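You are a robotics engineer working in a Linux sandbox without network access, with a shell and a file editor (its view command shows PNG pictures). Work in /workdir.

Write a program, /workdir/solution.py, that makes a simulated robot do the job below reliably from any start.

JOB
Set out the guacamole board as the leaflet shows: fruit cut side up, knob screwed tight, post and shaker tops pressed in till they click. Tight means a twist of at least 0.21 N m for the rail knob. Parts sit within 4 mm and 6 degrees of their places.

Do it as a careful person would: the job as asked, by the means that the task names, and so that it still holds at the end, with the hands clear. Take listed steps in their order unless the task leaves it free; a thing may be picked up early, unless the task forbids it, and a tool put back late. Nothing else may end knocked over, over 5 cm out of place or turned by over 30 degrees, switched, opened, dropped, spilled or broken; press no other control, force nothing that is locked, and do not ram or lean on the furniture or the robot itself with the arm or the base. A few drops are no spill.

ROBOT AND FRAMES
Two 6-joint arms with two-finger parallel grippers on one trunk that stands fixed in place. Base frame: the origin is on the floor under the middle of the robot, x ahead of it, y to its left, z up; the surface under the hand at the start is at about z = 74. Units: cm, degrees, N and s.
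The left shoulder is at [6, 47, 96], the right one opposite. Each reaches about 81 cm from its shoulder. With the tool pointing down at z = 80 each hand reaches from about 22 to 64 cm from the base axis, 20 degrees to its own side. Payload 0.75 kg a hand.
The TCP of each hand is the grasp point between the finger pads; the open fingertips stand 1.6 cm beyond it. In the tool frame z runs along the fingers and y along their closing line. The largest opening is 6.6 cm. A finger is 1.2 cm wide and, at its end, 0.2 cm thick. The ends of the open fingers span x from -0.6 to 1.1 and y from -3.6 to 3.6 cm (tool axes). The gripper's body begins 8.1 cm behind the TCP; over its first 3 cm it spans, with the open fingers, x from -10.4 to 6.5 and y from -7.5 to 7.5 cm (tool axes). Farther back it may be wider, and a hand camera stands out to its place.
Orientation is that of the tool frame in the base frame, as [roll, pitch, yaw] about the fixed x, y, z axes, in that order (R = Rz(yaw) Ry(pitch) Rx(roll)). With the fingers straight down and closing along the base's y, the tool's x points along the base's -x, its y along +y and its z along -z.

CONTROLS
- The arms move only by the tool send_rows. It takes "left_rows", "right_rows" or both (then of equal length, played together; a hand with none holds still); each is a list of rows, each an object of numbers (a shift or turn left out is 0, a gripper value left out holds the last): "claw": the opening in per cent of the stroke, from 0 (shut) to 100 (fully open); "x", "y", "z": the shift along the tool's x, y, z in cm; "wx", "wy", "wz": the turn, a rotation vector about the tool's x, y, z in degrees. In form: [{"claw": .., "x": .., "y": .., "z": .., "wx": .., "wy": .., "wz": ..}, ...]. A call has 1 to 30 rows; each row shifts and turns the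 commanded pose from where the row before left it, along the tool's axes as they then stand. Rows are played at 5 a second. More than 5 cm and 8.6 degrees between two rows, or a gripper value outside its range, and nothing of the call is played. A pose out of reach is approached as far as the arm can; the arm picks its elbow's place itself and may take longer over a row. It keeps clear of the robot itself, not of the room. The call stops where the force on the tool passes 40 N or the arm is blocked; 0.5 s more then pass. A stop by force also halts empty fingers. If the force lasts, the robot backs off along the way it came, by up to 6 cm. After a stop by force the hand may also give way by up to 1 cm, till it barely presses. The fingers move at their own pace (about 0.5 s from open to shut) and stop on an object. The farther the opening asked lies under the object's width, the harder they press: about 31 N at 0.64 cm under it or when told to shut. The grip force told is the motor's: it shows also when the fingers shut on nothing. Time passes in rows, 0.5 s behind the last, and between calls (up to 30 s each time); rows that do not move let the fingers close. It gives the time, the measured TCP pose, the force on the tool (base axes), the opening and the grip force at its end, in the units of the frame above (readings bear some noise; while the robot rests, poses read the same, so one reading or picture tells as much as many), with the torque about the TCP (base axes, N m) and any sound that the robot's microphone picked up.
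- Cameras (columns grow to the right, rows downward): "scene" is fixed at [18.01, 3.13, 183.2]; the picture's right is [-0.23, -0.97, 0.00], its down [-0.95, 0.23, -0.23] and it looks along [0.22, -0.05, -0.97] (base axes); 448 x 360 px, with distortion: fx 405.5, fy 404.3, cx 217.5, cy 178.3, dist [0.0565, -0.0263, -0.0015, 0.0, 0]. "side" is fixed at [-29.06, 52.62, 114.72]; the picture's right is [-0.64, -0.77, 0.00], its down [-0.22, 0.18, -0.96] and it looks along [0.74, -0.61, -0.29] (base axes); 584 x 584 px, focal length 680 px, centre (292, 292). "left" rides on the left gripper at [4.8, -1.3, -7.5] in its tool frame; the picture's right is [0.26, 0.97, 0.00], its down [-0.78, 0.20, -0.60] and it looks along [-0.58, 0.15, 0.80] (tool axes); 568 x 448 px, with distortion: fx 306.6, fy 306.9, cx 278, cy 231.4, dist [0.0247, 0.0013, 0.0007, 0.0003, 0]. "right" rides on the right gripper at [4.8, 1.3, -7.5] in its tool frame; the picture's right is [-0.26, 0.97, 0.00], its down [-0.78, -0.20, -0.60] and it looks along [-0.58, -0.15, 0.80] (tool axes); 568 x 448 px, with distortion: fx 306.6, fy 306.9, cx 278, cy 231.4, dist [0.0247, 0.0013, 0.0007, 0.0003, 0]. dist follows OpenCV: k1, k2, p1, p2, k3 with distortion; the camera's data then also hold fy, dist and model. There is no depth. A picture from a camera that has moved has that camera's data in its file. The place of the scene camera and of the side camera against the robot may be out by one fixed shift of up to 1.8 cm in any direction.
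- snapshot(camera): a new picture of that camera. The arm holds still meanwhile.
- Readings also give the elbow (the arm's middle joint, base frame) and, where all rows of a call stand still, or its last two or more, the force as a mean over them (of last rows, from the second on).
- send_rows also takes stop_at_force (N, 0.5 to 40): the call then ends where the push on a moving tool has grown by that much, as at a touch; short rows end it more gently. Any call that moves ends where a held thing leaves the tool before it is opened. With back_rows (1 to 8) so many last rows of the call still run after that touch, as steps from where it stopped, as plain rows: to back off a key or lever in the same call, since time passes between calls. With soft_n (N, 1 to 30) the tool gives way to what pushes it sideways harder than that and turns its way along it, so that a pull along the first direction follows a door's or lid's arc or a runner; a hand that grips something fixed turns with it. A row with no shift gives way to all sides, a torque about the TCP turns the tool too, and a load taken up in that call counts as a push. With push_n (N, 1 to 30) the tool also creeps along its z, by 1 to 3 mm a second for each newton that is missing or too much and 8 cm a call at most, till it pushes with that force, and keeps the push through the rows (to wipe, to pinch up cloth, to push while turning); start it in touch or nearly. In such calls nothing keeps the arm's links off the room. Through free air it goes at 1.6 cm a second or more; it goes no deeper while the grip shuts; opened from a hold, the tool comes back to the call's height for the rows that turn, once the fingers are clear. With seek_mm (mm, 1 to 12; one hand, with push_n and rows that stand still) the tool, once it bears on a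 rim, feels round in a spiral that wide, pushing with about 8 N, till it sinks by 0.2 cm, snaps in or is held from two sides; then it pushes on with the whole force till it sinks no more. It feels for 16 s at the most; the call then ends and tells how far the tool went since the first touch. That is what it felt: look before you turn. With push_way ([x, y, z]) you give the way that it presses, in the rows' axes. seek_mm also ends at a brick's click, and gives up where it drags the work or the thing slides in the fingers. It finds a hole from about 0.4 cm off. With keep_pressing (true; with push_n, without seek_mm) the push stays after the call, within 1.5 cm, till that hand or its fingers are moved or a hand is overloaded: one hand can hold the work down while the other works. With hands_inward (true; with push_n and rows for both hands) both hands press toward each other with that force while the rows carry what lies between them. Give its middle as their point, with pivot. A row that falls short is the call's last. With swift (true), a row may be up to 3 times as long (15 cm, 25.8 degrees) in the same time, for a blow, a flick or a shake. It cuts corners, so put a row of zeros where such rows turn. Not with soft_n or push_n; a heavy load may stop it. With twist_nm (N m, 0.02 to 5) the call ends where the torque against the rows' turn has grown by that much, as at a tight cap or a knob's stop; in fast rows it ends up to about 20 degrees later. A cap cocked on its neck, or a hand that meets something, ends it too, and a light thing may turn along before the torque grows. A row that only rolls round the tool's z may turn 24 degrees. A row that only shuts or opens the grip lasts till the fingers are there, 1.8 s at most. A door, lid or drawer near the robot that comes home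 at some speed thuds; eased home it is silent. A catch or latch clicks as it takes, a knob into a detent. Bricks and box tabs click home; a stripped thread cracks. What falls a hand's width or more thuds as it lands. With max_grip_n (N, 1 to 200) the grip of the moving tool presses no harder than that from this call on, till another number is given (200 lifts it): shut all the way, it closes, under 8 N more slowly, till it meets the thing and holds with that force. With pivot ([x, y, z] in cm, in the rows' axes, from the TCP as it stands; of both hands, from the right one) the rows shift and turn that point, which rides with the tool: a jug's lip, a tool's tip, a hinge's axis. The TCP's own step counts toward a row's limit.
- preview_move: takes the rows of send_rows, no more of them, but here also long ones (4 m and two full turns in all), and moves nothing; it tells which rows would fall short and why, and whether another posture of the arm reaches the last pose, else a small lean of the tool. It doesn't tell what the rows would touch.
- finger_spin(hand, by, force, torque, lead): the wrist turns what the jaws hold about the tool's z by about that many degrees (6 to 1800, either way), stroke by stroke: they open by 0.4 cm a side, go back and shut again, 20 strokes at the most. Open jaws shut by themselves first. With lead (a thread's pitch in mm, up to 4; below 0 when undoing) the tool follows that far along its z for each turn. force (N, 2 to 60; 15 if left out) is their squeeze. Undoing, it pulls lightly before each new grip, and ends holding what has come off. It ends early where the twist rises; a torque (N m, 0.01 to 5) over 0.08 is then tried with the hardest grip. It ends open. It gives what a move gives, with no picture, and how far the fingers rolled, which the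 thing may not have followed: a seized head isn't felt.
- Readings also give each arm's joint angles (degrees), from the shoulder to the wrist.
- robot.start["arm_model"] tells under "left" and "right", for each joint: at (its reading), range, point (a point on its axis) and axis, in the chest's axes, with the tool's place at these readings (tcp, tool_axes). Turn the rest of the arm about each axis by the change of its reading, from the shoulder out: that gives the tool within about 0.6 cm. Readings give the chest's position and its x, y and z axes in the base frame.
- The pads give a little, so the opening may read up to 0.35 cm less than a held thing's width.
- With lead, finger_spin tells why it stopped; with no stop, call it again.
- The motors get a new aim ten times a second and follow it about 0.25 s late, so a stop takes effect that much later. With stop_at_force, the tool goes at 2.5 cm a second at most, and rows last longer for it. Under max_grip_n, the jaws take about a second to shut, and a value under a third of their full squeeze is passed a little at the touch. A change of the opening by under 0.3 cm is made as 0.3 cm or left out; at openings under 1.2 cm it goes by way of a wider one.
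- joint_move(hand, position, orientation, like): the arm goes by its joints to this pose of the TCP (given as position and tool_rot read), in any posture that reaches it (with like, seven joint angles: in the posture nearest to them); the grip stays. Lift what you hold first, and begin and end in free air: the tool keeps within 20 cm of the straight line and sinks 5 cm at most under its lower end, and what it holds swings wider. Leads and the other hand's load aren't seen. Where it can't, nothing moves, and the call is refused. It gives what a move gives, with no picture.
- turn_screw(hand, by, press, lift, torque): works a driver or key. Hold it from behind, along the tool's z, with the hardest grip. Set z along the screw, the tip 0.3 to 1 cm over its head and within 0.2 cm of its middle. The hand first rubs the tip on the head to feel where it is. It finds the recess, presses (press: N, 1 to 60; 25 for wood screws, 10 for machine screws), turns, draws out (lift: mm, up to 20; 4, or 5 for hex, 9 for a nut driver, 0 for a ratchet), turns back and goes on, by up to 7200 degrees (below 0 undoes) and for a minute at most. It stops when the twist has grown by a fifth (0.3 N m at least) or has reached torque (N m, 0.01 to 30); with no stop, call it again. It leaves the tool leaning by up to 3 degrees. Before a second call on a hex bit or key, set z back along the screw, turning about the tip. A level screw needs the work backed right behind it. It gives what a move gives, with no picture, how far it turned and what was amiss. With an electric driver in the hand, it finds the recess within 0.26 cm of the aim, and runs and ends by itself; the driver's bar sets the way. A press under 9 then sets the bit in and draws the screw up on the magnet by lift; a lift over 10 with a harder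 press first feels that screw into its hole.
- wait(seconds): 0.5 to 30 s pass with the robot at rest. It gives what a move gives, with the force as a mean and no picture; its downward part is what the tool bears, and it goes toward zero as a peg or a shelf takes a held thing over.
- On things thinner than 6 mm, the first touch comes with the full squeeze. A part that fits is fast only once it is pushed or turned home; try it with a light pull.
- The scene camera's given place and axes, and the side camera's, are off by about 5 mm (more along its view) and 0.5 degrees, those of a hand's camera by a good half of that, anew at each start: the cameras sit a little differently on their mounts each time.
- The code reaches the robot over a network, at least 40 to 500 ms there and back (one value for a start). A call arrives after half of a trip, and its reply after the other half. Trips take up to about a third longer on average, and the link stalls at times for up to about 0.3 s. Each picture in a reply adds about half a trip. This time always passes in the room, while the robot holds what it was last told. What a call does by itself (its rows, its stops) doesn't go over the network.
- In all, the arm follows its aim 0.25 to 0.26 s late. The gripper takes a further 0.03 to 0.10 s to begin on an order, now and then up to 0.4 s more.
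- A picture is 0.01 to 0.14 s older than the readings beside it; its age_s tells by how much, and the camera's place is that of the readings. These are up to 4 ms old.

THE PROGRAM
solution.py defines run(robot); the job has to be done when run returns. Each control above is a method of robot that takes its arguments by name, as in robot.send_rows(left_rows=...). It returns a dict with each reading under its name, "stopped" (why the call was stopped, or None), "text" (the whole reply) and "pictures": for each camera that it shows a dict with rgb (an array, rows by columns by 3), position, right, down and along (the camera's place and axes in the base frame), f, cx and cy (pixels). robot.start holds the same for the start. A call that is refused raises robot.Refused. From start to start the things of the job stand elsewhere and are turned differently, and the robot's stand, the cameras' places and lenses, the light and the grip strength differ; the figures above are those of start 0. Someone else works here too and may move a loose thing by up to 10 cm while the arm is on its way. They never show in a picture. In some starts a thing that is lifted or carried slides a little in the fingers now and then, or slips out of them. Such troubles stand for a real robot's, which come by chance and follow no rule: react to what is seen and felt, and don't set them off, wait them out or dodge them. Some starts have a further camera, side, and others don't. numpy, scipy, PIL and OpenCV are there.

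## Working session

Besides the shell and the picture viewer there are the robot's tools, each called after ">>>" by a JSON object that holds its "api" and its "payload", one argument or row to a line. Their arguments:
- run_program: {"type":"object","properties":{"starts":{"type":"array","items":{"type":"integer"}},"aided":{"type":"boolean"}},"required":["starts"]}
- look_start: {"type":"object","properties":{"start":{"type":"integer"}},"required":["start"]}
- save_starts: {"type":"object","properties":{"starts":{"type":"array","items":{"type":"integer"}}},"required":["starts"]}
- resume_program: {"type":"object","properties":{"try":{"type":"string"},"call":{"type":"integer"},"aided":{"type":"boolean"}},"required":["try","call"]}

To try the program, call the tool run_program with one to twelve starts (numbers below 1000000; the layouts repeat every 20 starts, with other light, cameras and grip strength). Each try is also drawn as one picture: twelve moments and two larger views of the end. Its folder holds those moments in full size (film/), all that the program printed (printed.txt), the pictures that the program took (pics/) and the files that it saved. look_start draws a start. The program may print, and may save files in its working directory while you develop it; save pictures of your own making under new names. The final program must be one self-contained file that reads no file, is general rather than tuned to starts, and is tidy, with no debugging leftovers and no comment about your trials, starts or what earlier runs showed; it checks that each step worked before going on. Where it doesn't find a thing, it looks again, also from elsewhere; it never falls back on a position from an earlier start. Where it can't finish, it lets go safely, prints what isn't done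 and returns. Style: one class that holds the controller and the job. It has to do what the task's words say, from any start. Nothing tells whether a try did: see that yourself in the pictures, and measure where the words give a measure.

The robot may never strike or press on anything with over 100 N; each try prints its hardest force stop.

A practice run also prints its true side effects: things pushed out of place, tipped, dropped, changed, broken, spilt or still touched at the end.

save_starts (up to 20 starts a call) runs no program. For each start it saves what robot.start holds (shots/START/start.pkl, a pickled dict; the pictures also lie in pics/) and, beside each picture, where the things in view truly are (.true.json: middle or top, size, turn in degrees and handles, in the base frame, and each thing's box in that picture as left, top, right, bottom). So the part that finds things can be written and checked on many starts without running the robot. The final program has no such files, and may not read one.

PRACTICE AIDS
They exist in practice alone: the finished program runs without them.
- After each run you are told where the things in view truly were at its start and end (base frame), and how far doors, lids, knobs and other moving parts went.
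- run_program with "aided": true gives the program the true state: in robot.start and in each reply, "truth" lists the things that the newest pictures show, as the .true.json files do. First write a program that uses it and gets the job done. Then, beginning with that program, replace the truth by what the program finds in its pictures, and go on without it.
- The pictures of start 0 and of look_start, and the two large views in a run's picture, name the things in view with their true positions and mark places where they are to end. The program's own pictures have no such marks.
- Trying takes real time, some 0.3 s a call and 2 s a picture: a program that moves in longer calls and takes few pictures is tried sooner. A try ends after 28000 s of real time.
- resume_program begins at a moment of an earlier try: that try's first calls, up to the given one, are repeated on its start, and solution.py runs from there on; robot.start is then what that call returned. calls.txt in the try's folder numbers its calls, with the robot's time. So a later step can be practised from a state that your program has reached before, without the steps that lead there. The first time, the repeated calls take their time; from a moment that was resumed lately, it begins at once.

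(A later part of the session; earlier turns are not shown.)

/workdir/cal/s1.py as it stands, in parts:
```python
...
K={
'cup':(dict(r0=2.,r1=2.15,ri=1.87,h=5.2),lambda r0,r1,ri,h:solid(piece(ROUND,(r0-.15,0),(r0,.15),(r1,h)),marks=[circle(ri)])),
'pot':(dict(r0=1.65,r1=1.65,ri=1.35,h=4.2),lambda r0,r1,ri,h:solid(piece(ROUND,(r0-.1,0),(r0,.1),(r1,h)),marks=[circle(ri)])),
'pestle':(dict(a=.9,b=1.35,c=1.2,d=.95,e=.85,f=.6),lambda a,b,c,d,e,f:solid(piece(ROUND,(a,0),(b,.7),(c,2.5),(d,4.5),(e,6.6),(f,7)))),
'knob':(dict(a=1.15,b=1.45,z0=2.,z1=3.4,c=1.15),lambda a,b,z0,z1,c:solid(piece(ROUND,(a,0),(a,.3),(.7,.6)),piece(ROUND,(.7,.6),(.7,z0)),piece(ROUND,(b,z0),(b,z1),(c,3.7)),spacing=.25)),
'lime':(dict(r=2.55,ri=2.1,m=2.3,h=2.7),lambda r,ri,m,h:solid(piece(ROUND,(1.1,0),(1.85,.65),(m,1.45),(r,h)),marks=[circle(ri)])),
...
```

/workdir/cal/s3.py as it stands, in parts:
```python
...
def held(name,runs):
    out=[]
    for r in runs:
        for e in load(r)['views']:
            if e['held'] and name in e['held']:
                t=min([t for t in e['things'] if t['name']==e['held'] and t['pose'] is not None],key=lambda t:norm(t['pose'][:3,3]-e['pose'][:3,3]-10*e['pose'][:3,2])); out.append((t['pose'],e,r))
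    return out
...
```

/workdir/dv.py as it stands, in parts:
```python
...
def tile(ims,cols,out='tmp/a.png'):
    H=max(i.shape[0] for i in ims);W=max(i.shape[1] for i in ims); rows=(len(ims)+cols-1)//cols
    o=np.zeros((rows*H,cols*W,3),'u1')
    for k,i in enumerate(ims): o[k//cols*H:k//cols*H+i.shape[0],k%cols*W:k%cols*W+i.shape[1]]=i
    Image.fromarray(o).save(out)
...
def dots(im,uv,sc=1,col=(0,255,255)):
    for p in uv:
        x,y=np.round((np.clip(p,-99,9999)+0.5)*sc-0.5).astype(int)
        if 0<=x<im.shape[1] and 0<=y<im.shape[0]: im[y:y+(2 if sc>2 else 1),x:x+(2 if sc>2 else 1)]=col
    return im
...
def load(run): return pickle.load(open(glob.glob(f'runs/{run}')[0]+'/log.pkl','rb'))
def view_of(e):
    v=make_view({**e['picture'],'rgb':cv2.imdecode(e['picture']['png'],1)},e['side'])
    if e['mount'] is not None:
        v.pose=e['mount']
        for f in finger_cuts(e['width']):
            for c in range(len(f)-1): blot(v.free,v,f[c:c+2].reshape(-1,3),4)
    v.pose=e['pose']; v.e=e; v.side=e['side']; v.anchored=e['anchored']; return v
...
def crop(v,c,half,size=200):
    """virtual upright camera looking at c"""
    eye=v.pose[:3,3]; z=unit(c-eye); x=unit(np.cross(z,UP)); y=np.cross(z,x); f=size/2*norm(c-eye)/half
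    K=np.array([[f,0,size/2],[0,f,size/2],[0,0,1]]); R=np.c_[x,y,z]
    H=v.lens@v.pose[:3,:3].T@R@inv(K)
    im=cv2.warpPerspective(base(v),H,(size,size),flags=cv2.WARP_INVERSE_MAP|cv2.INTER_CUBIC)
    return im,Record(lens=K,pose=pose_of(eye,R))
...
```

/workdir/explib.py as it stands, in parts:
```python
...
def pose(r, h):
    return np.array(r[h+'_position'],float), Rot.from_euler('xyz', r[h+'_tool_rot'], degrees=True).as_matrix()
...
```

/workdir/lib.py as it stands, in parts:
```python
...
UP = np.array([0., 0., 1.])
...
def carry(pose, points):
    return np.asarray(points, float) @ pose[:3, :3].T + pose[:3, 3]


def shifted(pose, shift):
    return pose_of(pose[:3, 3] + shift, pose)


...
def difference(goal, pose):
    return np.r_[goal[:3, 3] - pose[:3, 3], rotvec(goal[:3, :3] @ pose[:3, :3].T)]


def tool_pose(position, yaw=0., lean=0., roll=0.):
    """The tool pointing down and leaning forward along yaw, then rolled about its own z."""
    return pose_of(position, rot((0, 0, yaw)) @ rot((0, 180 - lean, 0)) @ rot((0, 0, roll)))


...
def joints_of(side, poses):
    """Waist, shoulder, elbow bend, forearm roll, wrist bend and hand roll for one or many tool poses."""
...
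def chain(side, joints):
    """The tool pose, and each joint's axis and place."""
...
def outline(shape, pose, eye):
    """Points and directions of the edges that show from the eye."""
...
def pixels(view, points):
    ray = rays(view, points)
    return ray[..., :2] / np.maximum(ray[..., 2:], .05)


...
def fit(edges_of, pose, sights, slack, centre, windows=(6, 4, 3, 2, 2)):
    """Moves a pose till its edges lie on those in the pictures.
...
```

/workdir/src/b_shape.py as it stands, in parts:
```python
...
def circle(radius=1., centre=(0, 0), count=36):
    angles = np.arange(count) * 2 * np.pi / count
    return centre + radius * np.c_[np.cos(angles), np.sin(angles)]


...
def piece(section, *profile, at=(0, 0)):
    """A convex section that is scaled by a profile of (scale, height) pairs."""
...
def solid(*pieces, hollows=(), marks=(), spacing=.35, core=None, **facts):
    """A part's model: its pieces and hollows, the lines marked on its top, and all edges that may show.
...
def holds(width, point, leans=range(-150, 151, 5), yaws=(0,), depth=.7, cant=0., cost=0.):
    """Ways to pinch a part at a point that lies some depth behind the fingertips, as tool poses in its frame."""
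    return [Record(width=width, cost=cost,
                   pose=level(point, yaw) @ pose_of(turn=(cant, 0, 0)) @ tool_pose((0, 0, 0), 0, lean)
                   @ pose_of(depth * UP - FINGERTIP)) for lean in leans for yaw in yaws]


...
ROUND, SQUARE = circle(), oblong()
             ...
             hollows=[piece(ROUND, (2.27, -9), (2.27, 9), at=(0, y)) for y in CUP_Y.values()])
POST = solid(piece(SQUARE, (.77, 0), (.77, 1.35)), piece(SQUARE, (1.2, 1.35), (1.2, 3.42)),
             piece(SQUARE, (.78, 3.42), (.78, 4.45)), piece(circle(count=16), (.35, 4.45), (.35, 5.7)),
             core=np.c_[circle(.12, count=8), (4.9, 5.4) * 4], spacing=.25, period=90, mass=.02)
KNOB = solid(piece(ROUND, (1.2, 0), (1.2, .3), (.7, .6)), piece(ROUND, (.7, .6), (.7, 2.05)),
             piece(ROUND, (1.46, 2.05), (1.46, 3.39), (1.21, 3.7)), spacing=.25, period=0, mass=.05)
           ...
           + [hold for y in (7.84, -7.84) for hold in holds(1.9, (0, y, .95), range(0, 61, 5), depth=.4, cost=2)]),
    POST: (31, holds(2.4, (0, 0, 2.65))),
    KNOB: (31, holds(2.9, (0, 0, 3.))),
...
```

```bash
cd /workdir && cat > cal/j2.py <<'E'
import pickle,numpy as np
from lib import *
np.set_printoptions(suppress=True,precision=2,linewidth=200)
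for k in (2,3):
    D=pickle.load(open(f'runs/015_start{k}/j.pkl','rb'))
    print('start',k)
    for i,d in enumerate(D):
        if d[0].startswith('lower'):
            print(d[0],'moved',d[2]-D[i-1][2],'stay',np.abs(D[i+1][2]-d[2]).max().round(2),'cmd-q',d[1][-1]-d[2], 'centre', np.abs(D[i-1][2]-D[i-2][2]).max().round(2) if D[i-1][0]=='centre' else '')
for k in (4,5):
    D=pickle.load(open(f'runs/015_start{k}/j.pkl','rb'))
    goal=[tool_pose((47,-18,88),30,0),tool_pose((55,-12,88),0,25)][k%2]; aim=joints_of('right',goal)
    print('start',k)
    for i,d in enumerate(D):
        if i<24: print(d[0],d[2]-aim,(chain('right',d[2])[0]-goal)[:3,3])
    for s in range(4):
        print(s,'rms',np.sqrt(np.mean([((chain('right',d[2])[0]-goal)[:3,3])**2 for d in D[s::4]],0)))
E
./py cal/j2.py
```

```text
start 2
lower0 moved [0.03 0.98 0.42 0.04 0.01 0.32] stay 0.12 cmd-q [ 0.1  -0.56 -0.53  0.05  0.04  0.08] centre 
lower1 moved [ 0.04  1.08 -0.12 -0.01  0.04  0.04] stay 0.03 cmd-q [-0.06 -0.71 -0.27 -0.   -0.18 -0.02] centre 0.15
lower0 moved [0.05 0.79 0.1  0.13 0.4  0.2 ] stay 0.04 cmd-q [-0.02 -0.44 -0.62  0.   -0.04  0.02] centre 
lower1 moved [-0.03  0.61 -0.01  0.03 -0.3  -0.04] stay 0.18 cmd-q [ 0.07 -0.26 -0.65 -0.04  0.34  0.11] centre 0.15
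lower0 moved [ 0.03  0.82  0.01  0.1   0.16 -0.01] stay 0.1 cmd-q [ 0.21 -0.37 -0.56  0.03 -0.04  0.34] centre 
lower1 moved [-0.    0.76  0.11 -0.03 -0.06  0.01] stay 0.18 cmd-q [ 0.02 -0.36 -0.69 -0.09 -0.04  0.06] centre 0.11
lower0 moved [ 0.04  0.95 -0.1   0.09  0.05  0.01] stay 0.04 cmd-q [ 0.19 -0.58 -0.64  0.02 -0.26  0.39] centre 
lower1 moved [-0.01  0.56  0.05  0.01 -0.52 -0.01] stay 0.14 cmd-q [ 0.03 -0.2  -0.59 -0.02  0.44  0.08] centre 0.04
lower0 moved [-0.02  0.61  0.33  0.17 -0.36  0.02] stay 0.15 cmd-q [ 0.21 -0.2  -0.44 -0.03  0.19  0.18] centre 
lower1 moved [-0.    1.08 -0.04  0.01  0.17 -0.01] stay 0.01 cmd-q [ 0.03 -0.61 -0.47 -0.12 -0.26  0.07] centre 0.1
lower0 moved [ 0.01  0.74  0.32 -0.06 -0.56  0.03] stay 0.86 cmd-q [ 0.25 -0.24 -0.4  -0.01  0.43  0.42] centre 
lower1 moved [ 0.02  1.13 -0.07  0.02  0.25  0.01] stay 0.02 cmd-q [-0.01 -0.62 -0.44 -0.   -0.21  0.02] centre 0.2
lower0 moved [ 0.01  0.83 -0.15 -0.05 -0.07 -0.38] stay 0.1 cmd-q [-0.11 -0.27 -1.18 -0.01  0.04 -0.04] centre 
lower1 moved [-0.    1.04 -0.01  0.    0.08 -0.  ] stay 0.08 cmd-q [-0.04 -0.59 -0.33  0.01 -0.16 -0.11] centre 0.13
lower0 moved [ 0.02  0.98 -0.55  0.18  0.26 -0.04] stay 0.12 cmd-q [ 0.17 -0.44 -1.08  0.03  0.04  0.19] centre 
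lower1 moved [-0.    0.79 -0.07 -0.03  0.08  0.01] stay 0.04 cmd-q [-0.03 -0.28 -0.65 -0.08 -0.08  0.02] centre 0.26
start 3
lower0 moved [ 0.02  0.68  0.78 -0.07 -0.4   0.45] stay 0.11 cmd-q [ 0.22 -0.31 -0.74 -0.17  0.2  -0.08] centre 
lower1 moved [-0.04  0.86  0.03 -0.34 -0.4   0.03] stay 0.05 cmd-q [ 0.01 -0.47 -0.61  0.12  0.07 -0.17] centre 0.33
lower0 moved [-0.01  1.08 -0.73 -0.34  0.37  0.45] stay 0.03 cmd-q [-0.12 -0.67 -0.79 -0.06 -0.07 -0.08] centre 
lower1 moved [-0.01  0.93  0.07 -0.26 -0.14  0.04] stay 0.07 cmd-q [-0.04 -0.55 -0.37  0.02 -0.11 -0.11] centre 0.31
lower0 moved [-0.15  0.82  0.04  0.26 -0.02 -0.23] stay 0.05 cmd-q [-0.12 -0.43 -0.59 -0.12  0.18 -0.34] centre 
lower1 moved [-0.02  0.85 -0.04 -0.02  0.16  0.03] stay 0.22 cmd-q [-0.01 -0.46 -0.68 -0.29 -0.08  0.08] centre 0.35
lower0 moved [ 0.07  0.83 -0.24 -0.26 -0.43  0.46] stay 0.03 cmd-q [ 0.15 -0.42 -0.66 -0.13 -0.01  0.08] centre 
lower1 moved [ 0.03  0.94  0.19 -0.28 -0.11  0.13] stay 0.1 cmd-q [-0.05 -0.5  -0.74  0.09  0.1  -0.16] centre 0.23
lower0 moved [-0.01  0.56  0.19  0.17 -0.26  0.01] stay 0.2 cmd-q [ 0.15 -0.12 -0.8  -0.19  0.29  0.27] centre 
lower1 moved [-0.04  0.66  0.12 -0.24 -0.37 -0.05] stay 0.17 cmd-q [ 0.01 -0.24 -0.89 -0.06  0.35 -0.05] centre 0.28
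lower0 moved [-0.15  0.9  -0.06  0.07  0.18 -0.04] stay 0.08 cmd-q [-0.07 -0.44 -0.76 -0.3   0.09  0.07] centre 
lower1 moved [-0.03  0.91  0.14 -0.17 -0.12 -0.02] stay 0.09 cmd-q [-0.02 -0.39 -1.15  0.    0.24 -0.19] centre 0.15
lower0 moved [-0.04  1.21  0.04  0.02  0.36  0.1 ] stay 0.1 cmd-q [-0.12 -0.7  -0.69  0.01 -0.1   0.19] centre 
lower1 moved [-0.04  1.09 -0.42  0.48  0.6  -0.12] stay 0.02 cmd-q [ 0.03 -0.68 -0.63 -0.34 -0.27 -0.02] centre 0.28
lower0 moved [-0.02  0.83  0.68  0.03 -0.54  0.1 ] stay 0.05 cmd-q [-0.2  -0.42 -0.46 -0.17 -0.05  0.05] centre 
lower1 moved [-0.05  0.85 -0.03  0.15 -0.49 -0.  ] stay 0.06 cmd-q [ 0.02 -0.41 -0.63 -0.23  0.09 -0.02] centre 0.32
start 4
fresh [ 0.07 -0.51  0.65 -0.02 -0.34  0.08] [-0.15 -0.04  0.12]
dither [ 0.1   0.04 -0.06 -0.17  0.44  0.05] [-0.12 -0.05  0.  ]
dither [ 0.04  0.06 -0.14  0.25 -0.55  0.15] [0.14 0.24 0.02]
dither [-0.03  0.06 -0.07 -0.18  0.32 -0.17] [-0.02 -0.12 -0.02]
fresh [ 0.03 -0.37 -0.03  0.08  0.09 -0.2 ] [-0.    0.06  0.34]
dither [ 0.05 -0.04 -0.37  0.08  0.2   0.22] [0.06 0.13 0.22]
dither [ 0.01  0.08  0.22  0.12 -0.11 -0.13] [-0.1  -0.01 -0.18]
dither [-0.11 -0.15  0.47 -0.07  0.09 -0.09] [-0.14 -0.24 -0.1 ]
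fresh [ 0.06 -0.02  0.3  -0.21 -0.26  0.13] [-0.04 -0.05 -0.13]
dither [ 0.03  0.01  0.37 -0.06  0.13 -0.05] [-0.2  -0.13 -0.19]
dither [-0.01 -0.04 -0.13 -0.03 -0.13  0.09] [0.11 0.05 0.1 ]
dither [-0.05 -0.09 -0.36  0.07  0.05  0.03] [0.16 0.09 0.26]
fresh [ 0.01  0.3  -0.63  0.02  0.53  0.01] [0.07 0.07 0.05]
dither [ 0.04  0.34 -0.32  0.04  0.38  0.03] [-0.04  0.03 -0.14]
dither [ 0.02 -0.1   0.46  0.11 -0.37 -0.01] [-0.11 -0.01 -0.14]
dither [-0.01 -0.19 -0.29 -0.03  0.18  0.2 ] [0.1  0.05 0.31]
fresh [ 0.08 -0.11 -0.07 -0.14 -0.11  0.32] [0.06 0.07 0.13]
dither [ 0.09  0.33 -0.3  -0.06  0.38  0.21] [-0.05  0.03 -0.14]
dither [ 0.05 -0.19  0.04  0.11  0.25 -0.19] [-0.11  0.02  0.15]
dither [-0.02 -0.08 -0.17 -0.17 -0.43  0.13] [0.25 0.08 0.16]
fresh [ 0.    0.01 -0.22 -0.01  0.11  0.1 ] [0.06 0.04 0.1 ]
dither [ 0.05  0.01 -0.1   0.01  0.19  0.15] [-0.04  0.03  0.04]
dither [ 0.07 -0.02 -0.14 -0.01  0.07 -0.13] [0.01 0.08 0.09]
dither [-0.13 -0.02  0.26 -0.08  0.07 -0.  ] [-0.05 -0.2  -0.11]
0 rms [0.08 0.11 0.16]
1 rms [0.13 0.1  0.16]
2 rms [0.14 0.12 0.21]
3 rms [0.13 0.12 0.17]
start 5
fresh [ 0.02 -0.28  0.59 -0.2  -0.32  0.3 ] [-0.08 -0.09 -0.02]
dither [ 0.06  0.07  0.03  0.11  0.38 -0.07] [-0.16 -0.04 -0.14]
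dither [-0.09  0.    0.06  0.02 -0.08 -0.08] [ 0.05 -0.07 -0.03]
dither [ 0.03  0.02 -0.11 -0.18 -0.33  0.29] [0.12 0.11 0.1 ]
fresh [-0.03  0.01  0.2  -0.1  -0.14  0.27] [-0.   -0.07 -0.11]
dither [-0.    0.26 -0.28 -0.03  0.5   0.19] [-0.03 -0.08 -0.15]
dither [ 0.06  0.06  0.1   0.06 -0.23 -0.03] [-0.04  0.09 -0.1 ]
dither [ 0.02 -0.07  0.29  0.   -0.25 -0.29] [-0.05 -0.   -0.08]
fresh [ 0.08 -0.23  0.08  0.15 -0.12 -0.05] [-0.06  0.13  0.19]
dither [ 0.06 -0.24  0.01 -0.03  0.13 -0.08] [-0.04  0.03  0.23]
dither [0.08 0.01 0.01 0.12 0.17 0.1 ] [-0.11  0.04 -0.04]
dither [-0.03  0.27 -0.12 -0.14 -0.34 -0.09] [ 0.13  0.05 -0.16]
fresh [ 0.05 -0.03  0.09 -0.32 -0.38  0.24] [0.08 0.06 0.04]
dither [ 0.09  0.12  0.07 -0.11  0.35  0.19] [-0.14 -0.07 -0.19]
dither [ 0.01  0.    0.    0.15  0.   -0.25] [-0.04  0.04 -0.02]
dither [ 0.04 -0.01 -0.16 -0.26  0.29  0.23] [ 0.02 -0.04  0.1 ]
fresh [ 0.06 -0.27  0.31 -0.14 -0.22 -0.04] [-0.04  0.01  0.12]
dither [ 0.05 -0.32 -0.22  0.09  0.68  0.12] [-0.08 -0.03  0.39]
dither [-0.02  0.23 -0.26  0.11 -0.07 -0.36] [ 0.07  0.08 -0.08]
dither [-0.02  0.34  0.14 -0.22 -0.34  0.15] [ 0.04 -0.04 -0.39]
fresh [ 0.19 -0.02 -0.01 -0.33 -0.11  0.34] [-0.02  0.13  0.07]
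dither [ 0.05  0.23 -0.38  0.2   0.74 -0.01] [-0.12 -0.02 -0.1 ]
dither [ 0.05  0.07 -0.24 -0.08 -0.49 -0.05] [0.16 0.22 0.13]
dither [-0.09  0.01  0.17 -0.01 -0.19 -0.03] [ 0.04 -0.08 -0.09]
0 rms [0.06 0.08 0.1 ]
1 rms [0.11 0.06 0.25]
2 rms [0.09 0.1  0.14]
3 rms [0.09 0.09 0.22]
```

```bash
cd /workdir && cat cal/s3.py cal/s1.py dv.py sv.py lg.py
```

```text
import sys; sys.path.insert(0,'cal')
from s1 import *
K['post']=(dict(a=.77,c=.77,r=.35,z0=1.05,z1=3.35,z2=4.5,h=5.7),lambda a,c,r,z0,z1,z2,h:solid(piece(SQUARE,(a,0),(a,z0)),piece(SQUARE,(1.2,z0),(1.2,z1)),piece(SQUARE,(c,z1),(c,z2)),piece(circle(count=16),(r,z2),(r,h)),spacing=.25))
def held(name,runs):
    out=[]
    for r in runs:
        for e in load(r)['views']:
            if e['held'] and name in e['held']:
                t=min([t for t in e['things'] if t['name']==e['held'] and t['pose'] is not None],key=lambda t:norm(t['pose'][:3,3]-e['pose'][:3,3]-10*e['pose'][:3,2])); out.append((t['pose'],e,r))
    return out
if __name__=='__main__':
    runs=[d[5:] for d in glob.glob('runs/01[34]_*')]; ims=[]
    for name,S in (('post',POST),('knob',KNOB),('pestle',PESTLE),('mortar',MORTAR),('top',TOP)):
        H=held(name,runs); H.sort(key=lambda h:-h[1]['pose'][2,2])
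        for p,e,r in (H[:4]*4)[:4]:
            v=view_of(e); c=middle_of(S,p); im,w=crop(v,c,np.hypot(S.radius,S.height/2)*1.15,300); ims.append(dots(im,pixels(w,outline(S,p,v.pose[:3,3])[0])))
    tile(ims,4)
from dv import *
from scipy.spatial import cKDTree
def pear(a,b,t,f,g):
    x,y=circle(count=48).T
    return np.c_[a*x*(1-t*y+f*y*y+g*y**3),b*y]
K={
'cup':(dict(r0=2.,r1=2.15,ri=1.87,h=5.2),lambda r0,r1,ri,h:solid(piece(ROUND,(r0-.15,0),(r0,.15),(r1,h)),marks=[circle(ri)])),
'pot':(dict(r0=1.65,r1=1.65,ri=1.35,h=4.2),lambda r0,r1,ri,h:solid(piece(ROUND,(r0-.1,0),(r0,.1),(r1,h)),marks=[circle(ri)])),
'pestle':(dict(a=.9,b=1.35,c=1.2,d=.95,e=.85,f=.6),lambda a,b,c,d,e,f:solid(piece(ROUND,(a,0),(b,.7),(c,2.5),(d,4.5),(e,6.6),(f,7)))),
'knob':(dict(a=1.15,b=1.45,z0=2.,z1=3.4,c=1.15),lambda a,b,z0,z1,c:solid(piece(ROUND,(a,0),(a,.3),(.7,.6)),piece(ROUND,(.7,.6),(.7,z0)),piece(ROUND,(b,z0),(b,z1),(c,3.7)),spacing=.25)),
'lime':(dict(r=2.55,ri=2.1,m=2.3,h=2.7),lambda r,ri,m,h:solid(piece(ROUND,(1.1,0),(1.85,.65),(m,1.45),(r,h)),marks=[circle(ri)])),
'avocado':(dict(a=2.65,b=3.95,t=.3,f=.1,g=0.,p=1.55,py=-1.,h=2.7),lambda a,b,t,f,g,p,py,h:solid(piece(pear(a,b,t,f,g),(.42,0),(.72,.65),(.9,1.45),(1,h)),marks=[circle(p,(0,py),28)],spacing=.45)),
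'mortar':(dict(a=3.,z0=1.,b=4.2,c=4.95,r=5.2,ri=4.3,fr=.85,h=5.8),lambda a,z0,b,c,r,ri,fr,h:solid(piece(circle(count=60),(a,z0),(b,2.3),(c,4),(r,h)),*[piece(circle(count=16),(fr,0),(fr,2),at=f) for f in FEET],marks=[circle(ri,count=60)],spacing=.45)),
'post':(dict(a=.77,b=1.2,c=.77,r=.35,z0=1.4,z1=3.4,z2=4.5),lambda a,b,c,r,z0,z1,z2:solid(piece(SQUARE,(a,0),(a,z0)),piece(SQUARE,(b,z0),(b,z1)),piece(SQUARE,(c,z1),(c,z2)),piece(circle(count=16),(r,z2),(r,5.7)),spacing=.25)),
'rail':(dict(a=2.9,b=14.,c=1.3,r=2.25,y1=4.73,y2=10.95,s=.82,h=1.2),lambda a,b,c,r,y1,y2,s,h:solid(piece(oblong(a,b,corner=c),(1,0),(1,h)),marks=[circle(r,(0,y)) for y in (y1,-y1,y2,-y2)]+[oblong(s,s)],spacing=.6)),
}
def gather():
    D={k:[] for k in K}
    for L in range(0,20,2):
        V,T,B=layout(L)
        for t in T:
            k=t['name'].split()[-1]
            if k not in K or t['tilt']>1: continue
            c=np.array(t['centre']); z=TRAY if t['foot_top_z'][0]>74.25 else TABLE
            yaw=t['yaw']+(-90 if k=='avocado' else 90)
            W=[v for v in V[:14] if visible(v,c,1.5) and norm(v.pose[:3,3]-c)<(45 if k=='mortar' else 33)]
            if len(W)>1: D[k].append([level((*c[:2],z),yaw),W,L])
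    return D
def bundle(k,inst,rounds=4,prior=.15):
    P,mk=K[k]; names=list(P); x0=np.array([P[n] for n in names]); x=x0.copy()
    sym=k in('cup','pot','pestle','knob','lime','top')
    for it in range(rounds):
        S=mk(*x); Sp=[mk(*(x+.002*e)) for e in np.eye(len(x))]; H=np.eye(len(x))/prior**2*30; g=H@(x0-x); Q=[];C=[]
        for I in inst:
            pose,W=I[:2]; c=carry(pose,(0,0,S.height/2))
            f=fit(lambda p,e:outline(S,p,e),pose,[(v,v.free) for v in W],[.4,.4,.03,.1,.1,.01 if sym else 4],c,(4,3,2,2)); Q.append(f.quality); C.append(np.r_[f.change[:3]@pose[:3,:3],f.change[5]]); I[3:]=[f.pose]
            for v in W:
                eye=v.pose[:3,3]; pts,ways=outline(S,f.pose,eye); at,n=trace(v,pts,ways); o,d=nearest_edges(v,at,n,2.5); d=d*(sample(v.free,at,0)>0)
                J=[]
                for s in Sp:
                    p2,w2=outline(s,f.pose,eye); dd,i=cKDTree(p2).query(pts); J.append(np.where(dd<.02,((pixels(v,p2[i])-at)*n).sum(1)/.002,0))
                J=np.array(J).T; w=d/(1+(o/1.5)**2)**2
                A=n.T*w@n+np.eye(2)*8; Bm=n.T*w@J
                H+=J.T*w@J-Bm.T@inv(A)@Bm; g+=J.T*w@o-Bm.T@inv(A)@(n.T*w@o)
        x=x+np.linalg.solve(H,g)
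    print(k,len(inst),dict(zip(names,x.round(2).tolist())),'q',np.percentile(Q,[0,50]),'off',np.mean(C,0),np.std(C,0))
    return mk(*x)
if __name__=='__main__':
    D=gather(); ims=[]
    for k in sys.argv[1:] or K:
        S=bundle(k,D[k])
        for j,I in enumerate(D[k][:4]):
            c=carry(I[3],(0,0,S.height/2)); v=min(I[1],key=lambda v:unit(v.pose[:3,3]-c)[2] if j%2 else norm(v.pose[:3,3]-c))
            im,w=crop(v,c,np.hypot(S.radius,S.height/2)*1.1,200); ims.append(dots(im,pixels(w,outline(S,I[3],v.pose[:3,3])[0])))
    tile(ims,8)
import sys,pickle,glob; sys.path.insert(0,'/workdir')
from lib import *
import lib
from PIL import Image
def tile(ims,cols,out='tmp/a.png'):
    H=max(i.shape[0] for i in ims);W=max(i.shape[1] for i in ims); rows=(len(ims)+cols-1)//cols
    o=np.zeros((rows*H,cols*W,3),'u1')
    for k,i in enumerate(ims): o[k//cols*H:k//cols*H+i.shape[0],k%cols*W:k%cols*W+i.shape[1]]=i
    Image.fromarray(o).save(out)
def base(v,sc=1,gamma=.7): return cv2.resize((255*(np.clip(v.rgb,0,255)/255.)**gamma).astype('u1'),None,fx=sc,fy=sc,interpolation=cv2.INTER_CUBIC if sc>=1 else cv2.INTER_AREA)
def dots(im,uv,sc=1,col=(0,255,255)):
    for p in uv:
        x,y=np.round((np.clip(p,-99,9999)+0.5)*sc-0.5).astype(int)
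        if 0<=x<im.shape[1] and 0<=y<im.shape[0]: im[y:y+(2 if sc>2 else 1),x:x+(2 if sc>2 else 1)]=col
    return im
def label(im,t,flip=True):
    im=np.ascontiguousarray(im[::-1,::-1] if flip else im); cv2.putText(im,str(t),(3,13),0,.45,(255,255,0)); return im
def load(run): return pickle.load(open(glob.glob(f'runs/{run}')[0]+'/log.pkl','rb'))
def view_of(e):
    v=make_view({**e['picture'],'rgb':cv2.imdecode(e['picture']['png'],1)},e['side'])
    if e['mount'] is not None:
        v.pose=e['mount']
        for f in finger_cuts(e['width']):
            for c in range(len(f)-1): blot(v.free,v,f[c:c+2].reshape(-1,3),4)
    v.pose=e['pose']; v.e=e; v.side=e['side']; v.anchored=e['anchored']; return v
def survey(k):
    L=load(f'{"006" if k<4 else "011" if k<12 else "012"}_start{k}'); E=L['views']
    if len(E)>15: E=E[:7]+E[13:20]+E[-1:]
    return E
def truth_of(k):
    T={}
    import json
    for f in sorted(glob.glob(f'/workdir/shots/{k}/pics/*.true.json')):
        d=json.load(open(f)); d=d['things'] if isinstance(d,dict) else d
        for t in d: T[(t['name'],tuple(t['centre']))]=t
    return list(T.values())
def crop(v,c,half,size=200):
    """virtual upright camera looking at c"""
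    eye=v.pose[:3,3]; z=unit(c-eye); x=unit(np.cross(z,UP)); y=np.cross(z,x); f=size/2*norm(c-eye)/half
    K=np.array([[f,0,size/2],[0,f,size/2],[0,0,1]]); R=np.c_[x,y,z]
    H=v.lens@v.pose[:3,:3].T@R@inv(K)
    im=cv2.warpPerspective(base(v),H,(size,size),flags=cv2.WARP_INVERSE_MAP|cv2.INTER_CUBIC)
    return im,Record(lens=K,pose=pose_of(eye,R))
def visible(v,c,r):
    P=c+r*np.r_[np.eye(3),-np.eye(3)]
    return (sample(v.free,pixels(v,P),0)>0).all()
def truth_list(E):
    T={(t['name'],tuple(np.round(np.array(t['centre'])/2))):t for e in E[:14] for t in (e['truth'] or [])}
    T=list(T.values()); b=[t for t in T if t['name']=='guacamole board'][0]
    return T,b
_cache={}
def layout(k):
    """views moved into the true frame (via the board), truth list"""
    if k not in _cache:
        E=survey(k); T,b=truth_list(E); V=[view_of(e) for e in E]; last=E[13]['board']
        B=level((*b['centre'][:2],76.35),np.clip(yaw_of(last),b['yaw']+89.7,b['yaw']+90.3))
        j=object.__new__(Job)
        for v in V:
            if v.anchored==False:
                a=Record(side=v.side,held=None,share=slice(3,22) if v.side=='left' else slice(22,41)); v.pose=B@inv(last)@j.modelled(a,v.e['read'],E[13]['errors'])@v.e['mount']
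            else: v.pose=B@inv(v.e['board'])@v.pose
        _cache.clear(); _cache[k]=V,T,B
    return _cache[k]

def offline(V,B):
    j=object.__new__(Job); j.things=[Record(name=n,shape=s,paint=p,pose=None,done=False) for n,s,p in THINGS]; j.wood={}; j.arms=[]
    j.errors=np.r_[B[:2,3],yaw_of(B)]
    return j

def planjob(k):
    P,B,err=pickle.load(open(f'cal/lay{k}.pkl','rb'))
    j=Job(Record(start=pickle.load(open('shots/0/start.pkl','rb')))); j.errors=err.copy(); j.errors[:3]=*B[:2,3],yaw_of(B)
    for t,p in zip(j.things,P):
        t.pose=p if p is None or tilt_of(p)>10 else level(p[:3,3],yaw_of(p))
    j.rail_home=P[3]
    return j
def lean_yaw(T): return round(float(np.degrees(np.arcsin(-T[2,0])))), round(float(np.degrees(np.arctan2(-T[0,1],T[1,1]))))
# ./py sv.py cols scale run:call[r][z] ...   (views with believed models overlaid; z = zoom centre)
from dv import *
cols=int(sys.argv[1]); sc0=float(sys.argv[2]); ims=[]
for c in sys.argv[3:]:
    if ':' in c: run,c=c.split(':'); L=load(run.replace('.','_start'))
    raw='r' in c; zoom='z' in c; c=int(c.rstrip('rz')); sc=sc0*(2 if zoom else 1)
    e=min(L['views'],key=lambda e:abs(e['call']-c)); v=view_of(e); im=base(v,sc,.55)
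    if not raw:
        j=offline(None,e['board'])
        for t,d in zip(j.things,e['things']): t.pose=d['pose']
        for t in j.known():
            if t.shape in (TRAY,LEAFLET): continue
            p,_=outline(t.shape,t.pose,v.pose[:3,3]); p=p[j.unhidden(t,p,v.pose[:3,3])]; uv=pixels(v,p); dots(im,uv[sample(v.free,uv,0)>0],sc)
        uv=pixels(v,outline(BOARD,e['board'],v.pose[:3,3])[0]); dots(im,uv[sample(j.mask_for(v),uv,0)>0],sc,(255,0,255))
    if zoom: H,W=im.shape[:2]; im=im[H//10:H//10+H//2,W//4:W//4+W//2]
    ims.append(label(im,f"{run}:{e['call']} {e['side']} {e['held']}",v.pose[2,1]>0))
tile(ims,cols)
#!/usr/bin/env python3
# lg.py runglob step regex [maxlines] : log lines of a step
import sys,glob,re
for d in sorted(glob.glob('/workdir/runs/'+sys.argv[1]),key=lambda d:(d.split('_')[0],int(re.findall(r'start(\d+)',d)[0]))):
    on=sys.argv[2]=='.'; out=[]
    for l in open(d+'/out.txt'):
        if 'CHECKPOINT' in l: on=re.search(sys.argv[2],l.split('CHECKPOINT')[1]) is not None
        if on and re.search(sys.argv[3],l):
            l=re.sub(r' \d+s\]',']',l.strip(),count=1); l=re.sub(r'(?<![\d])0\.(?=\d)','.',re.sub(' +',' ',l)).replace('[ ','[')
            l=re.sub(r"; the commanded pose is now the measured one|the (left|right) tool went since the |EXTRA send_rows | \((left|right) hand\)| board \[.*",'',l)
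            out.append(l[:170])
    if out: print('==',d.split('/')[-1]); print('\n'.join(out[:int(sys.argv[4]) if len(sys.argv)>4 else 99]))
```

```bash
cd /workdir && cat > cal/s4.py <<'E'
import sys; sys.path.insert(0,'cal')
from s3 import *
runs=[d[5:] for d in glob.glob('runs/01[34]_*')]
H=held('post',runs); inst=[]
for p,e,r in H:
    v=view_of(e); S=K['post'][1](**K['post'][0]); c=carry(p,(0,0,2.8))
    f=max((fit(lambda q,eye:outline(S,q,eye),shifted(p,dz*UP),[(v,v.free)],[.3,.3,.3,3,3,3],c,(9,6,4,3,2,2)) for dz in (0,.2,.35)),key=lambda f:f.quality)
    inst.append([f.pose,[v],r]); print(r,e['call'],round(f.quality,2),difference(f.pose,p))
import s1
src=open('cal/s1.py').read().replace("[.4,.4,.03,.1,.1,.01 if sym else 4]","[.2,.2,.2,2,2,2]").replace("__name__=='__main__'","False"); G={'__name__':'x'}; exec(src,G); G['K']['post']=K['post']
S=G['bundle']('post',inst,rounds=6)
ims=[]
for I in inst[:8]:
    v=I[1][0]; im,w=crop(v,carry(I[3],(0,0,2.85)),3.6,330); ims.append(dots(im,pixels(w,outline(S,I[3],v.pose[:3,3])[0])))
tile(ims,4)
E
./py cal/s4.py; python3 - <<'E'
import json,glob
d=json.load(open('/workdir/shots/0/pics/000_scene.true.json')); d=d['things'] if isinstance(d,dict) else d
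for t in d:
    if any(k in t['name'] for k in ('post','knob','mortar','pestle','pot','top','board')): print({k:v for k,v in t.items() if k!='box'})
E
```

```text
014_start5 44 0.6 [-0.04  0.03  0.06  0.59  0.71  0.16]
014_start5 58 0.64 [ 0.12 -0.02  0.48 -1.6  -6.28 -0.18]
014_start1 44 0.56 [ 0.    0.04  0.02  1.72  0.02 -0.64]
014_start2 44 0.65 [ 0.1  -0.23  0.13 -3.89 -1.72 -0.06]
014_start2 58 0.65 [ 0.21 -0.03  0.2  -0.43 -1.69  0.73]
014_start2 60 0.73 [ 0.13 -0.01  0.21 -0.35 -1.52  0.81]
014_start10 44 0.6 [ 0.15 -0.18  0.25 -4.07 -3.3   0.27]
014_start10 58 0.64 [ 0.14 -0.01  0.37 -0.37 -5.17 -0.33]
014_start0 44 0.65 [ 0.03 -0.02  0.17  0.05 -0.26 -0.22]
014_start0 61 0.52 [ 0.45 -0.13  0.05 -1.65 -5.04 -1.76]
014_start7 44 0.59 [ 0.26 -0.39  0.17 -6.09 -4.31  0.04]
014_start7 58 0.65 [-0.09  0.    0.    0.37  2.65 -0.73]
014_start7 60 0.64 [ 0.21 -0.04  0.16 -0.99 -3.92  0.42]
014_start7 62 0.71 [ 0.6  -0.07  0.16 -0.46 -2.43 -1.16]
013_start0 44 0.62 [ 0.1  -0.16  0.27 -4.02 -2.6  -0.01]
013_start0 59 0.74 [ 0.    0.06  0.07  1.14  0.04 -0.02]
013_start0 63 0.74 [ 0.    0.02  0.09  0.67  0.   -0.15]
post 17 {'a': 0.79, 'c': 0.79, 'r': 0.35, 'z0': 1.01, 'z1': 3.33, 'z2': 4.5, 'h': 5.68} q [0.52 0.65] off [ 0.01  0.01  0.01 -0.06] [0.02 0.02 0.03 0.29]
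{'name': 'guacamole board', 'centre': [49.4, -8.3, 75.2], 'size': [36.0, 23.0, 2.4], 'yaw': -92.0, 'tilt': 0, 'foot_top_z': [74.0, 76.3]}
{'name': 'stone mortar', 'centre': [56.2, 31.0, 77.3], 'size': [10.4, 10.4, 5.8], 'yaw': -145.0, 'tilt': 6, 'foot_top_z': [73.6, 81.0]}
{'name': 'stone pestle', 'centre': [47.2, -47.2, 78.0], 'size': [2.7, 2.7, 7.0], 'yaw': -90.0, 'tilt': 0, 'foot_top_z': [74.5, 81.5]}
{'name': 'salt pot', 'centre': [48.6, -33.4, 76.6], 'size': [3.3, 3.3, 4.2], 'yaw': 65.0, 'tilt': 0, 'foot_top_z': [74.5, 78.7]}
{'name': 'pepper pot', 'centre': [49.3, -40.2, 76.6], 'size': [3.3, 3.3, 4.2], 'yaw': 6.0, 'tilt': 0, 'foot_top_z': [74.5, 78.7]}
{'name': 'rail post', 'centre': [62.0, 14.9, 76.9], 'size': [2.4, 2.4, 5.7], 'yaw': 73.0, 'tilt': 0, 'foot_top_z': [74.0, 79.7]}
{'name': 'rail knob', 'centre': [29.6, 19.8, 76.3], 'size': [2.9, 2.9, 3.7], 'yaw': -124.0, 'tilt': 0, 'foot_top_z': [74.5, 78.2]}
```

View /workdir/tmp/a.png

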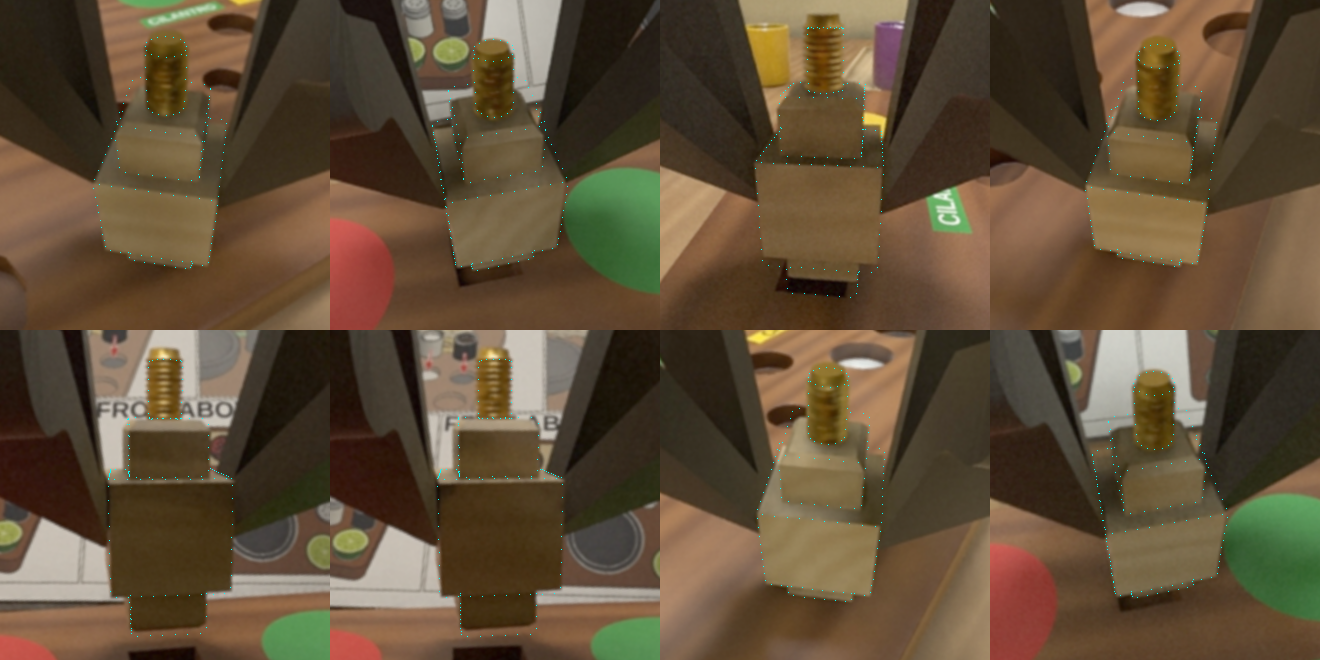

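```bash
cd /workdir && sed -i "s|^H=held('post',runs)|K['post']=(dict(a=.79,c=.79,r=.35,z0=.9,z1=3.25,z2=4.35,ch=.1,c2=.12),lambda a,c,r,z0,z1,z2,ch,c2:solid(piece(SQUARE,(a-ch,0),(a,ch),(a,z0)),piece(SQUARE,(1.2,z0),(1.2,z1)),piece(SQUARE,(c,z1),(c,z2-c2),(c-c2,z2)),piece(circle(count=16),(r,z2),(r,5.6),(r-.09,5.7)),spacing=.25))\nH=held('post',runs)|; s|; print(r,e\['call'\].*||" cal/s4.py && ./py cal/s4.py
```

```text
post 17 {'a': 0.81, 'c': 0.8, 'r': 0.36, 'z0': 0.95, 'z1': 3.22, 'z2': 4.35, 'ch': 0.08, 'c2': 0.17} q [0.57 0.7 ] off [ 0.01 -0.    0.01 -0.  ] [0.02 0.04 0.03 0.31]
```

View /workdir/tmp/a.png

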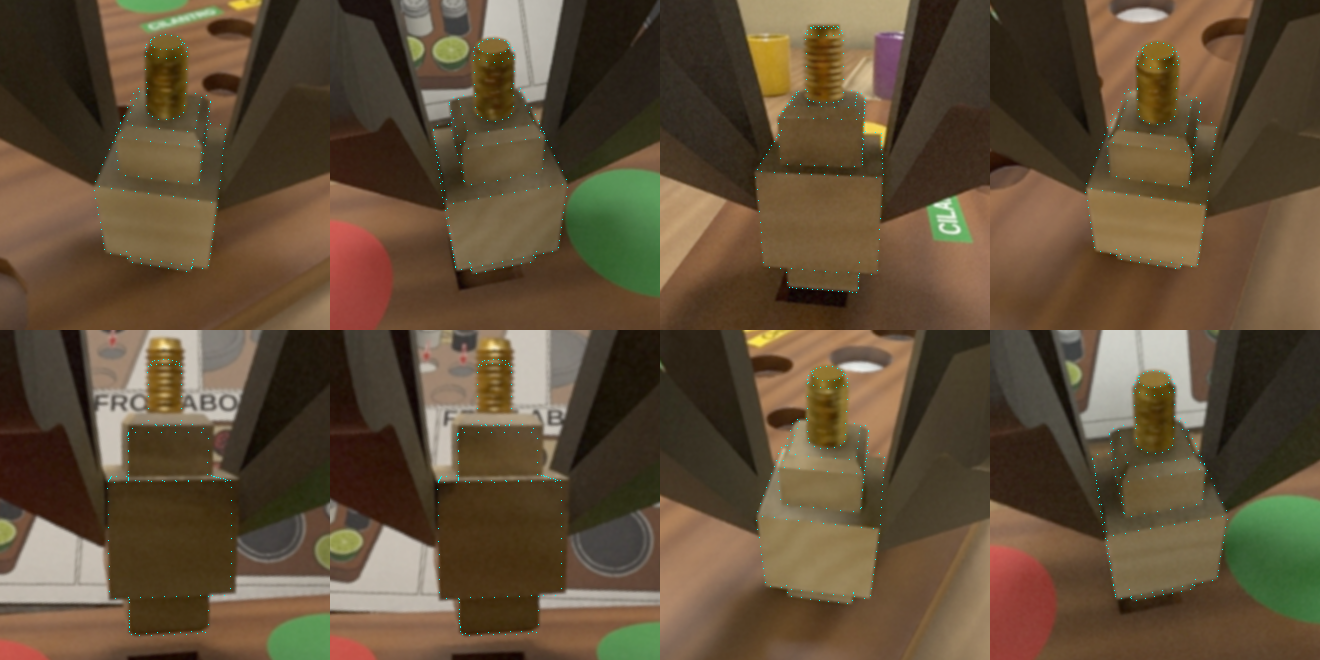

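```bash
cd /workdir && python3 - <<'E'
import re
p='src/b_shape.py'; s=open(p).read()
a=s.index('POST = solid'); b=s.index('KNOB = solid')
s=s[:a]+'''POST = solid(piece(SQUARE, (.7, 0), (.8, .1), (.8, 1)), piece(SQUARE, (1.2, 1), (1.2, 3.22)),
             piece(SQUARE, (.8, 3.22), (.8, 4.2), (.65, 4.35)), piece(circle(count=16), (.36, 4.35), (.36, 5.6), (.27, 5.7)),
             core=np.c_[circle(.12, count=8), (4.8, 5.4) * 4], spacing=.25, period=90, mass=.02)
'''+s[b:]
s=s.replace("holds(2.4, (0, 0, 2.65))","holds(2.4, (0, 0, 2.4))")
open(p,'w').write(s)
E
./lg.py '014*' post 'LEG|line up|entered|EXTRA|STOP|down|TRUTH|SET' ; grep -n "push_n" runs/014_start0/calls.txt | head -3 | cut -c1-400; ls runs/014_start0
```

```text
== 014_start0
[36] LEG post left False lean 20.00
[44] line up [.2 .44 .53 -2.23 -2.15 .09]
[46] down [-.2 .39 -.26 .55 .56 .28]
[49] SET post False .40 [-.43 .86 -.7 4.18 2.06 .49]
[49] TRUTH rail post [-4.73 6.64 2.85] foot -.05 yaw 137.00 tilt 0
[49] LEG post right True lean 25.00
[53] LEG post right True lean 25.00
[61] line up [.15 .3 .25 -.17 -2.41 .33]
[64] entered [.1 -.03 1.05 -.01 .12 -.37]
[65] {'first touch': [.08, -.02, -.04]}
[66] down [.32 .06 .87 1.22 -1.51 1.06]
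[69] SET post True .14 [.93 .53 1.14 4.86 -7.66 .26]
[69] TRUTH rail post [4.7 .16 1.15] foot -.05 yaw 89.00 tilt 90
== 014_start1
[36] LEG post left True lean 35.00
[44] line up [.34 -.21 .59 -2.17 -.82 -1.43]
[51] entered [.01 -.07 1.15 .08 .01 -.11]
[52] {'first touch': [.04, -.03, -.79], 'stopped in row 2': 'it sank and bears again, or is held from two sides'}
[53] down [.09 -.16 .09 -1.57 -.05 .3 ]
[56] SET post True .58 [-.02 .35 .08 4.72 .62 -.14]
[56] TRUTH rail post [7.82 -.01 2.05] foot -.85 yaw 90.00 tilt 0
== 014_start2
[36] LEG post left False lean 15.00
[44] line up [.19 .23 -.06 -3.18 .17 -.54]
[46] down [-.18 .18 -.13 .46 .4 -.02]
[49] SET post False .58 [-.06 -.1 -.45 -8.35 -3.35 -.05]
[49] TRUTH rail post [-8.98 4.54 2.85] foot -.05 yaw 103.00 tilt 0
[49] LEG post right True lean 50.00
[58] line up [.17 -.08 -.17 -.58 -4.13 4.59]
[60] line up [-.05 .13 .02 -0. .19 .18]
[63] entered [0. -.03 .9 .08 -.11 -.43]
[64] {'first touch': [.0, -.31, -.55], 'stopped in row 2': 'it sank and bears again, or is held from two sides'}
[65] down [.33 -.03 .23 2.34 -3.02 -.45]
[68] SET post True .48 [.04 -.08 .22 -1.04 -1.97 -1.58]
[68] TRUTH rail post [7.8 -.1 2.05] foot -.85 yaw .00 tilt 0
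== 014_start5
[36] LEG post left False lean 15.00
[44] line up [.35 .03 -.04 .91 1.55 .2 ]
[46] down [-.08 0. .14 -.5 -1.63 -.29]
[49] SET post False .74 [-.36 .16 .08 -.18 .29 -.56]
[49] TRUTH rail post [-9.07 4.4 2.85] foot -.05 yaw 140.00 tilt 0
[49] LEG post right True lean 20.00
[58] line up [.1 .34 .77 .02 -3.62 .54]
[62] entered [.09 .07 .75 -.07 .18 -.31]
[63] {'first touch': [-.23, -.09, -1.09], 'heard': 'snap', 'stopped in row 2': 'it sank and bears again, or is held from two sides'}
[64] down [.04 -.01 -.36 -.15 -1.7 -.45]
[67] SET post True .76 [-.24 -0. .01 -.73 1.06 -1.45]
[67] TRUTH rail post [7.72 .01 1.85] foot -.95 yaw 90.00 tilt 0
== 014_start7
[36] LEG post left False lean 30.00
[44] line up [.18 -.03 -.25 -1.83 -1.06 .17]
[46] down [-.35 .18 -.08 .36 .5 -.27]
[49] SET post False .69 [-.19 .11 -.04 1.19 .84 .16]
[49] TRUTH rail post [-8.67 -3.98 2.85] foot -.05 yaw 210.00 tilt 0
[49] LEG post right True lean 50.00
[58] line up [-.74 -.26 -.21 .12 5.98 3.32]
[60] line up [.81 -.05 .23 -.67 -9.24 1.01]
[62] line up [.67 -.1 .21 -.11 -3.99 -2.34]
[68] entered [-.01 0. .75 .1 -.08 -.54]
[69] {'right hand out of reach, approached as far as the arm can': 'row 2 (row 2: joint 2 at its end (1 is at the shoulder); short by .0 cm and .0 degrees)', 'first touch
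[70] down [-.18 -.02 -.4 .83 -3.56 -.99]
[73] SET post True .39 [.36 -.09 -.39 -1.77 -8.09 -.93]
[73] TRUTH rail post [7.8 -.03 2.05] foot -.85 yaw 89.00 tilt 0
== 014_start10
[36] LEG post left False lean 20.00
[44] line up [.23 -.23 .31 -2.69 -.64 -.45]
[46] down [-.17 .3 -.1 .7 .48 .02]
[49] SET post False .72 [-.15 .43 .03 1.33 1.19 -.53]
[49] TRUTH rail post [-8.82 4.54 2.85] foot -.05 yaw 24.00 tilt 0
[49] LEG post right True lean 15.00
[58] line up [.21 .31 .49 .52 -2.75 .52]
[61] entered [.25 .05 1.19 .02 -.18 -.26]
[62] {'first touch': [.14, -.08, -.05]}
[63] down [.62 .1 .8 .58 -1.34 -1.87]
[66] SET post True .19 [.35 -.37 .64 -4.95 3.2 5.02]
[66] TRUTH rail post [4.63 .08 1.15] foot -.05 yaw -2.00 tilt 90
calls.txt
film
film.png
log.pkl
out.txt
pics
printed.txt
solution.py
```

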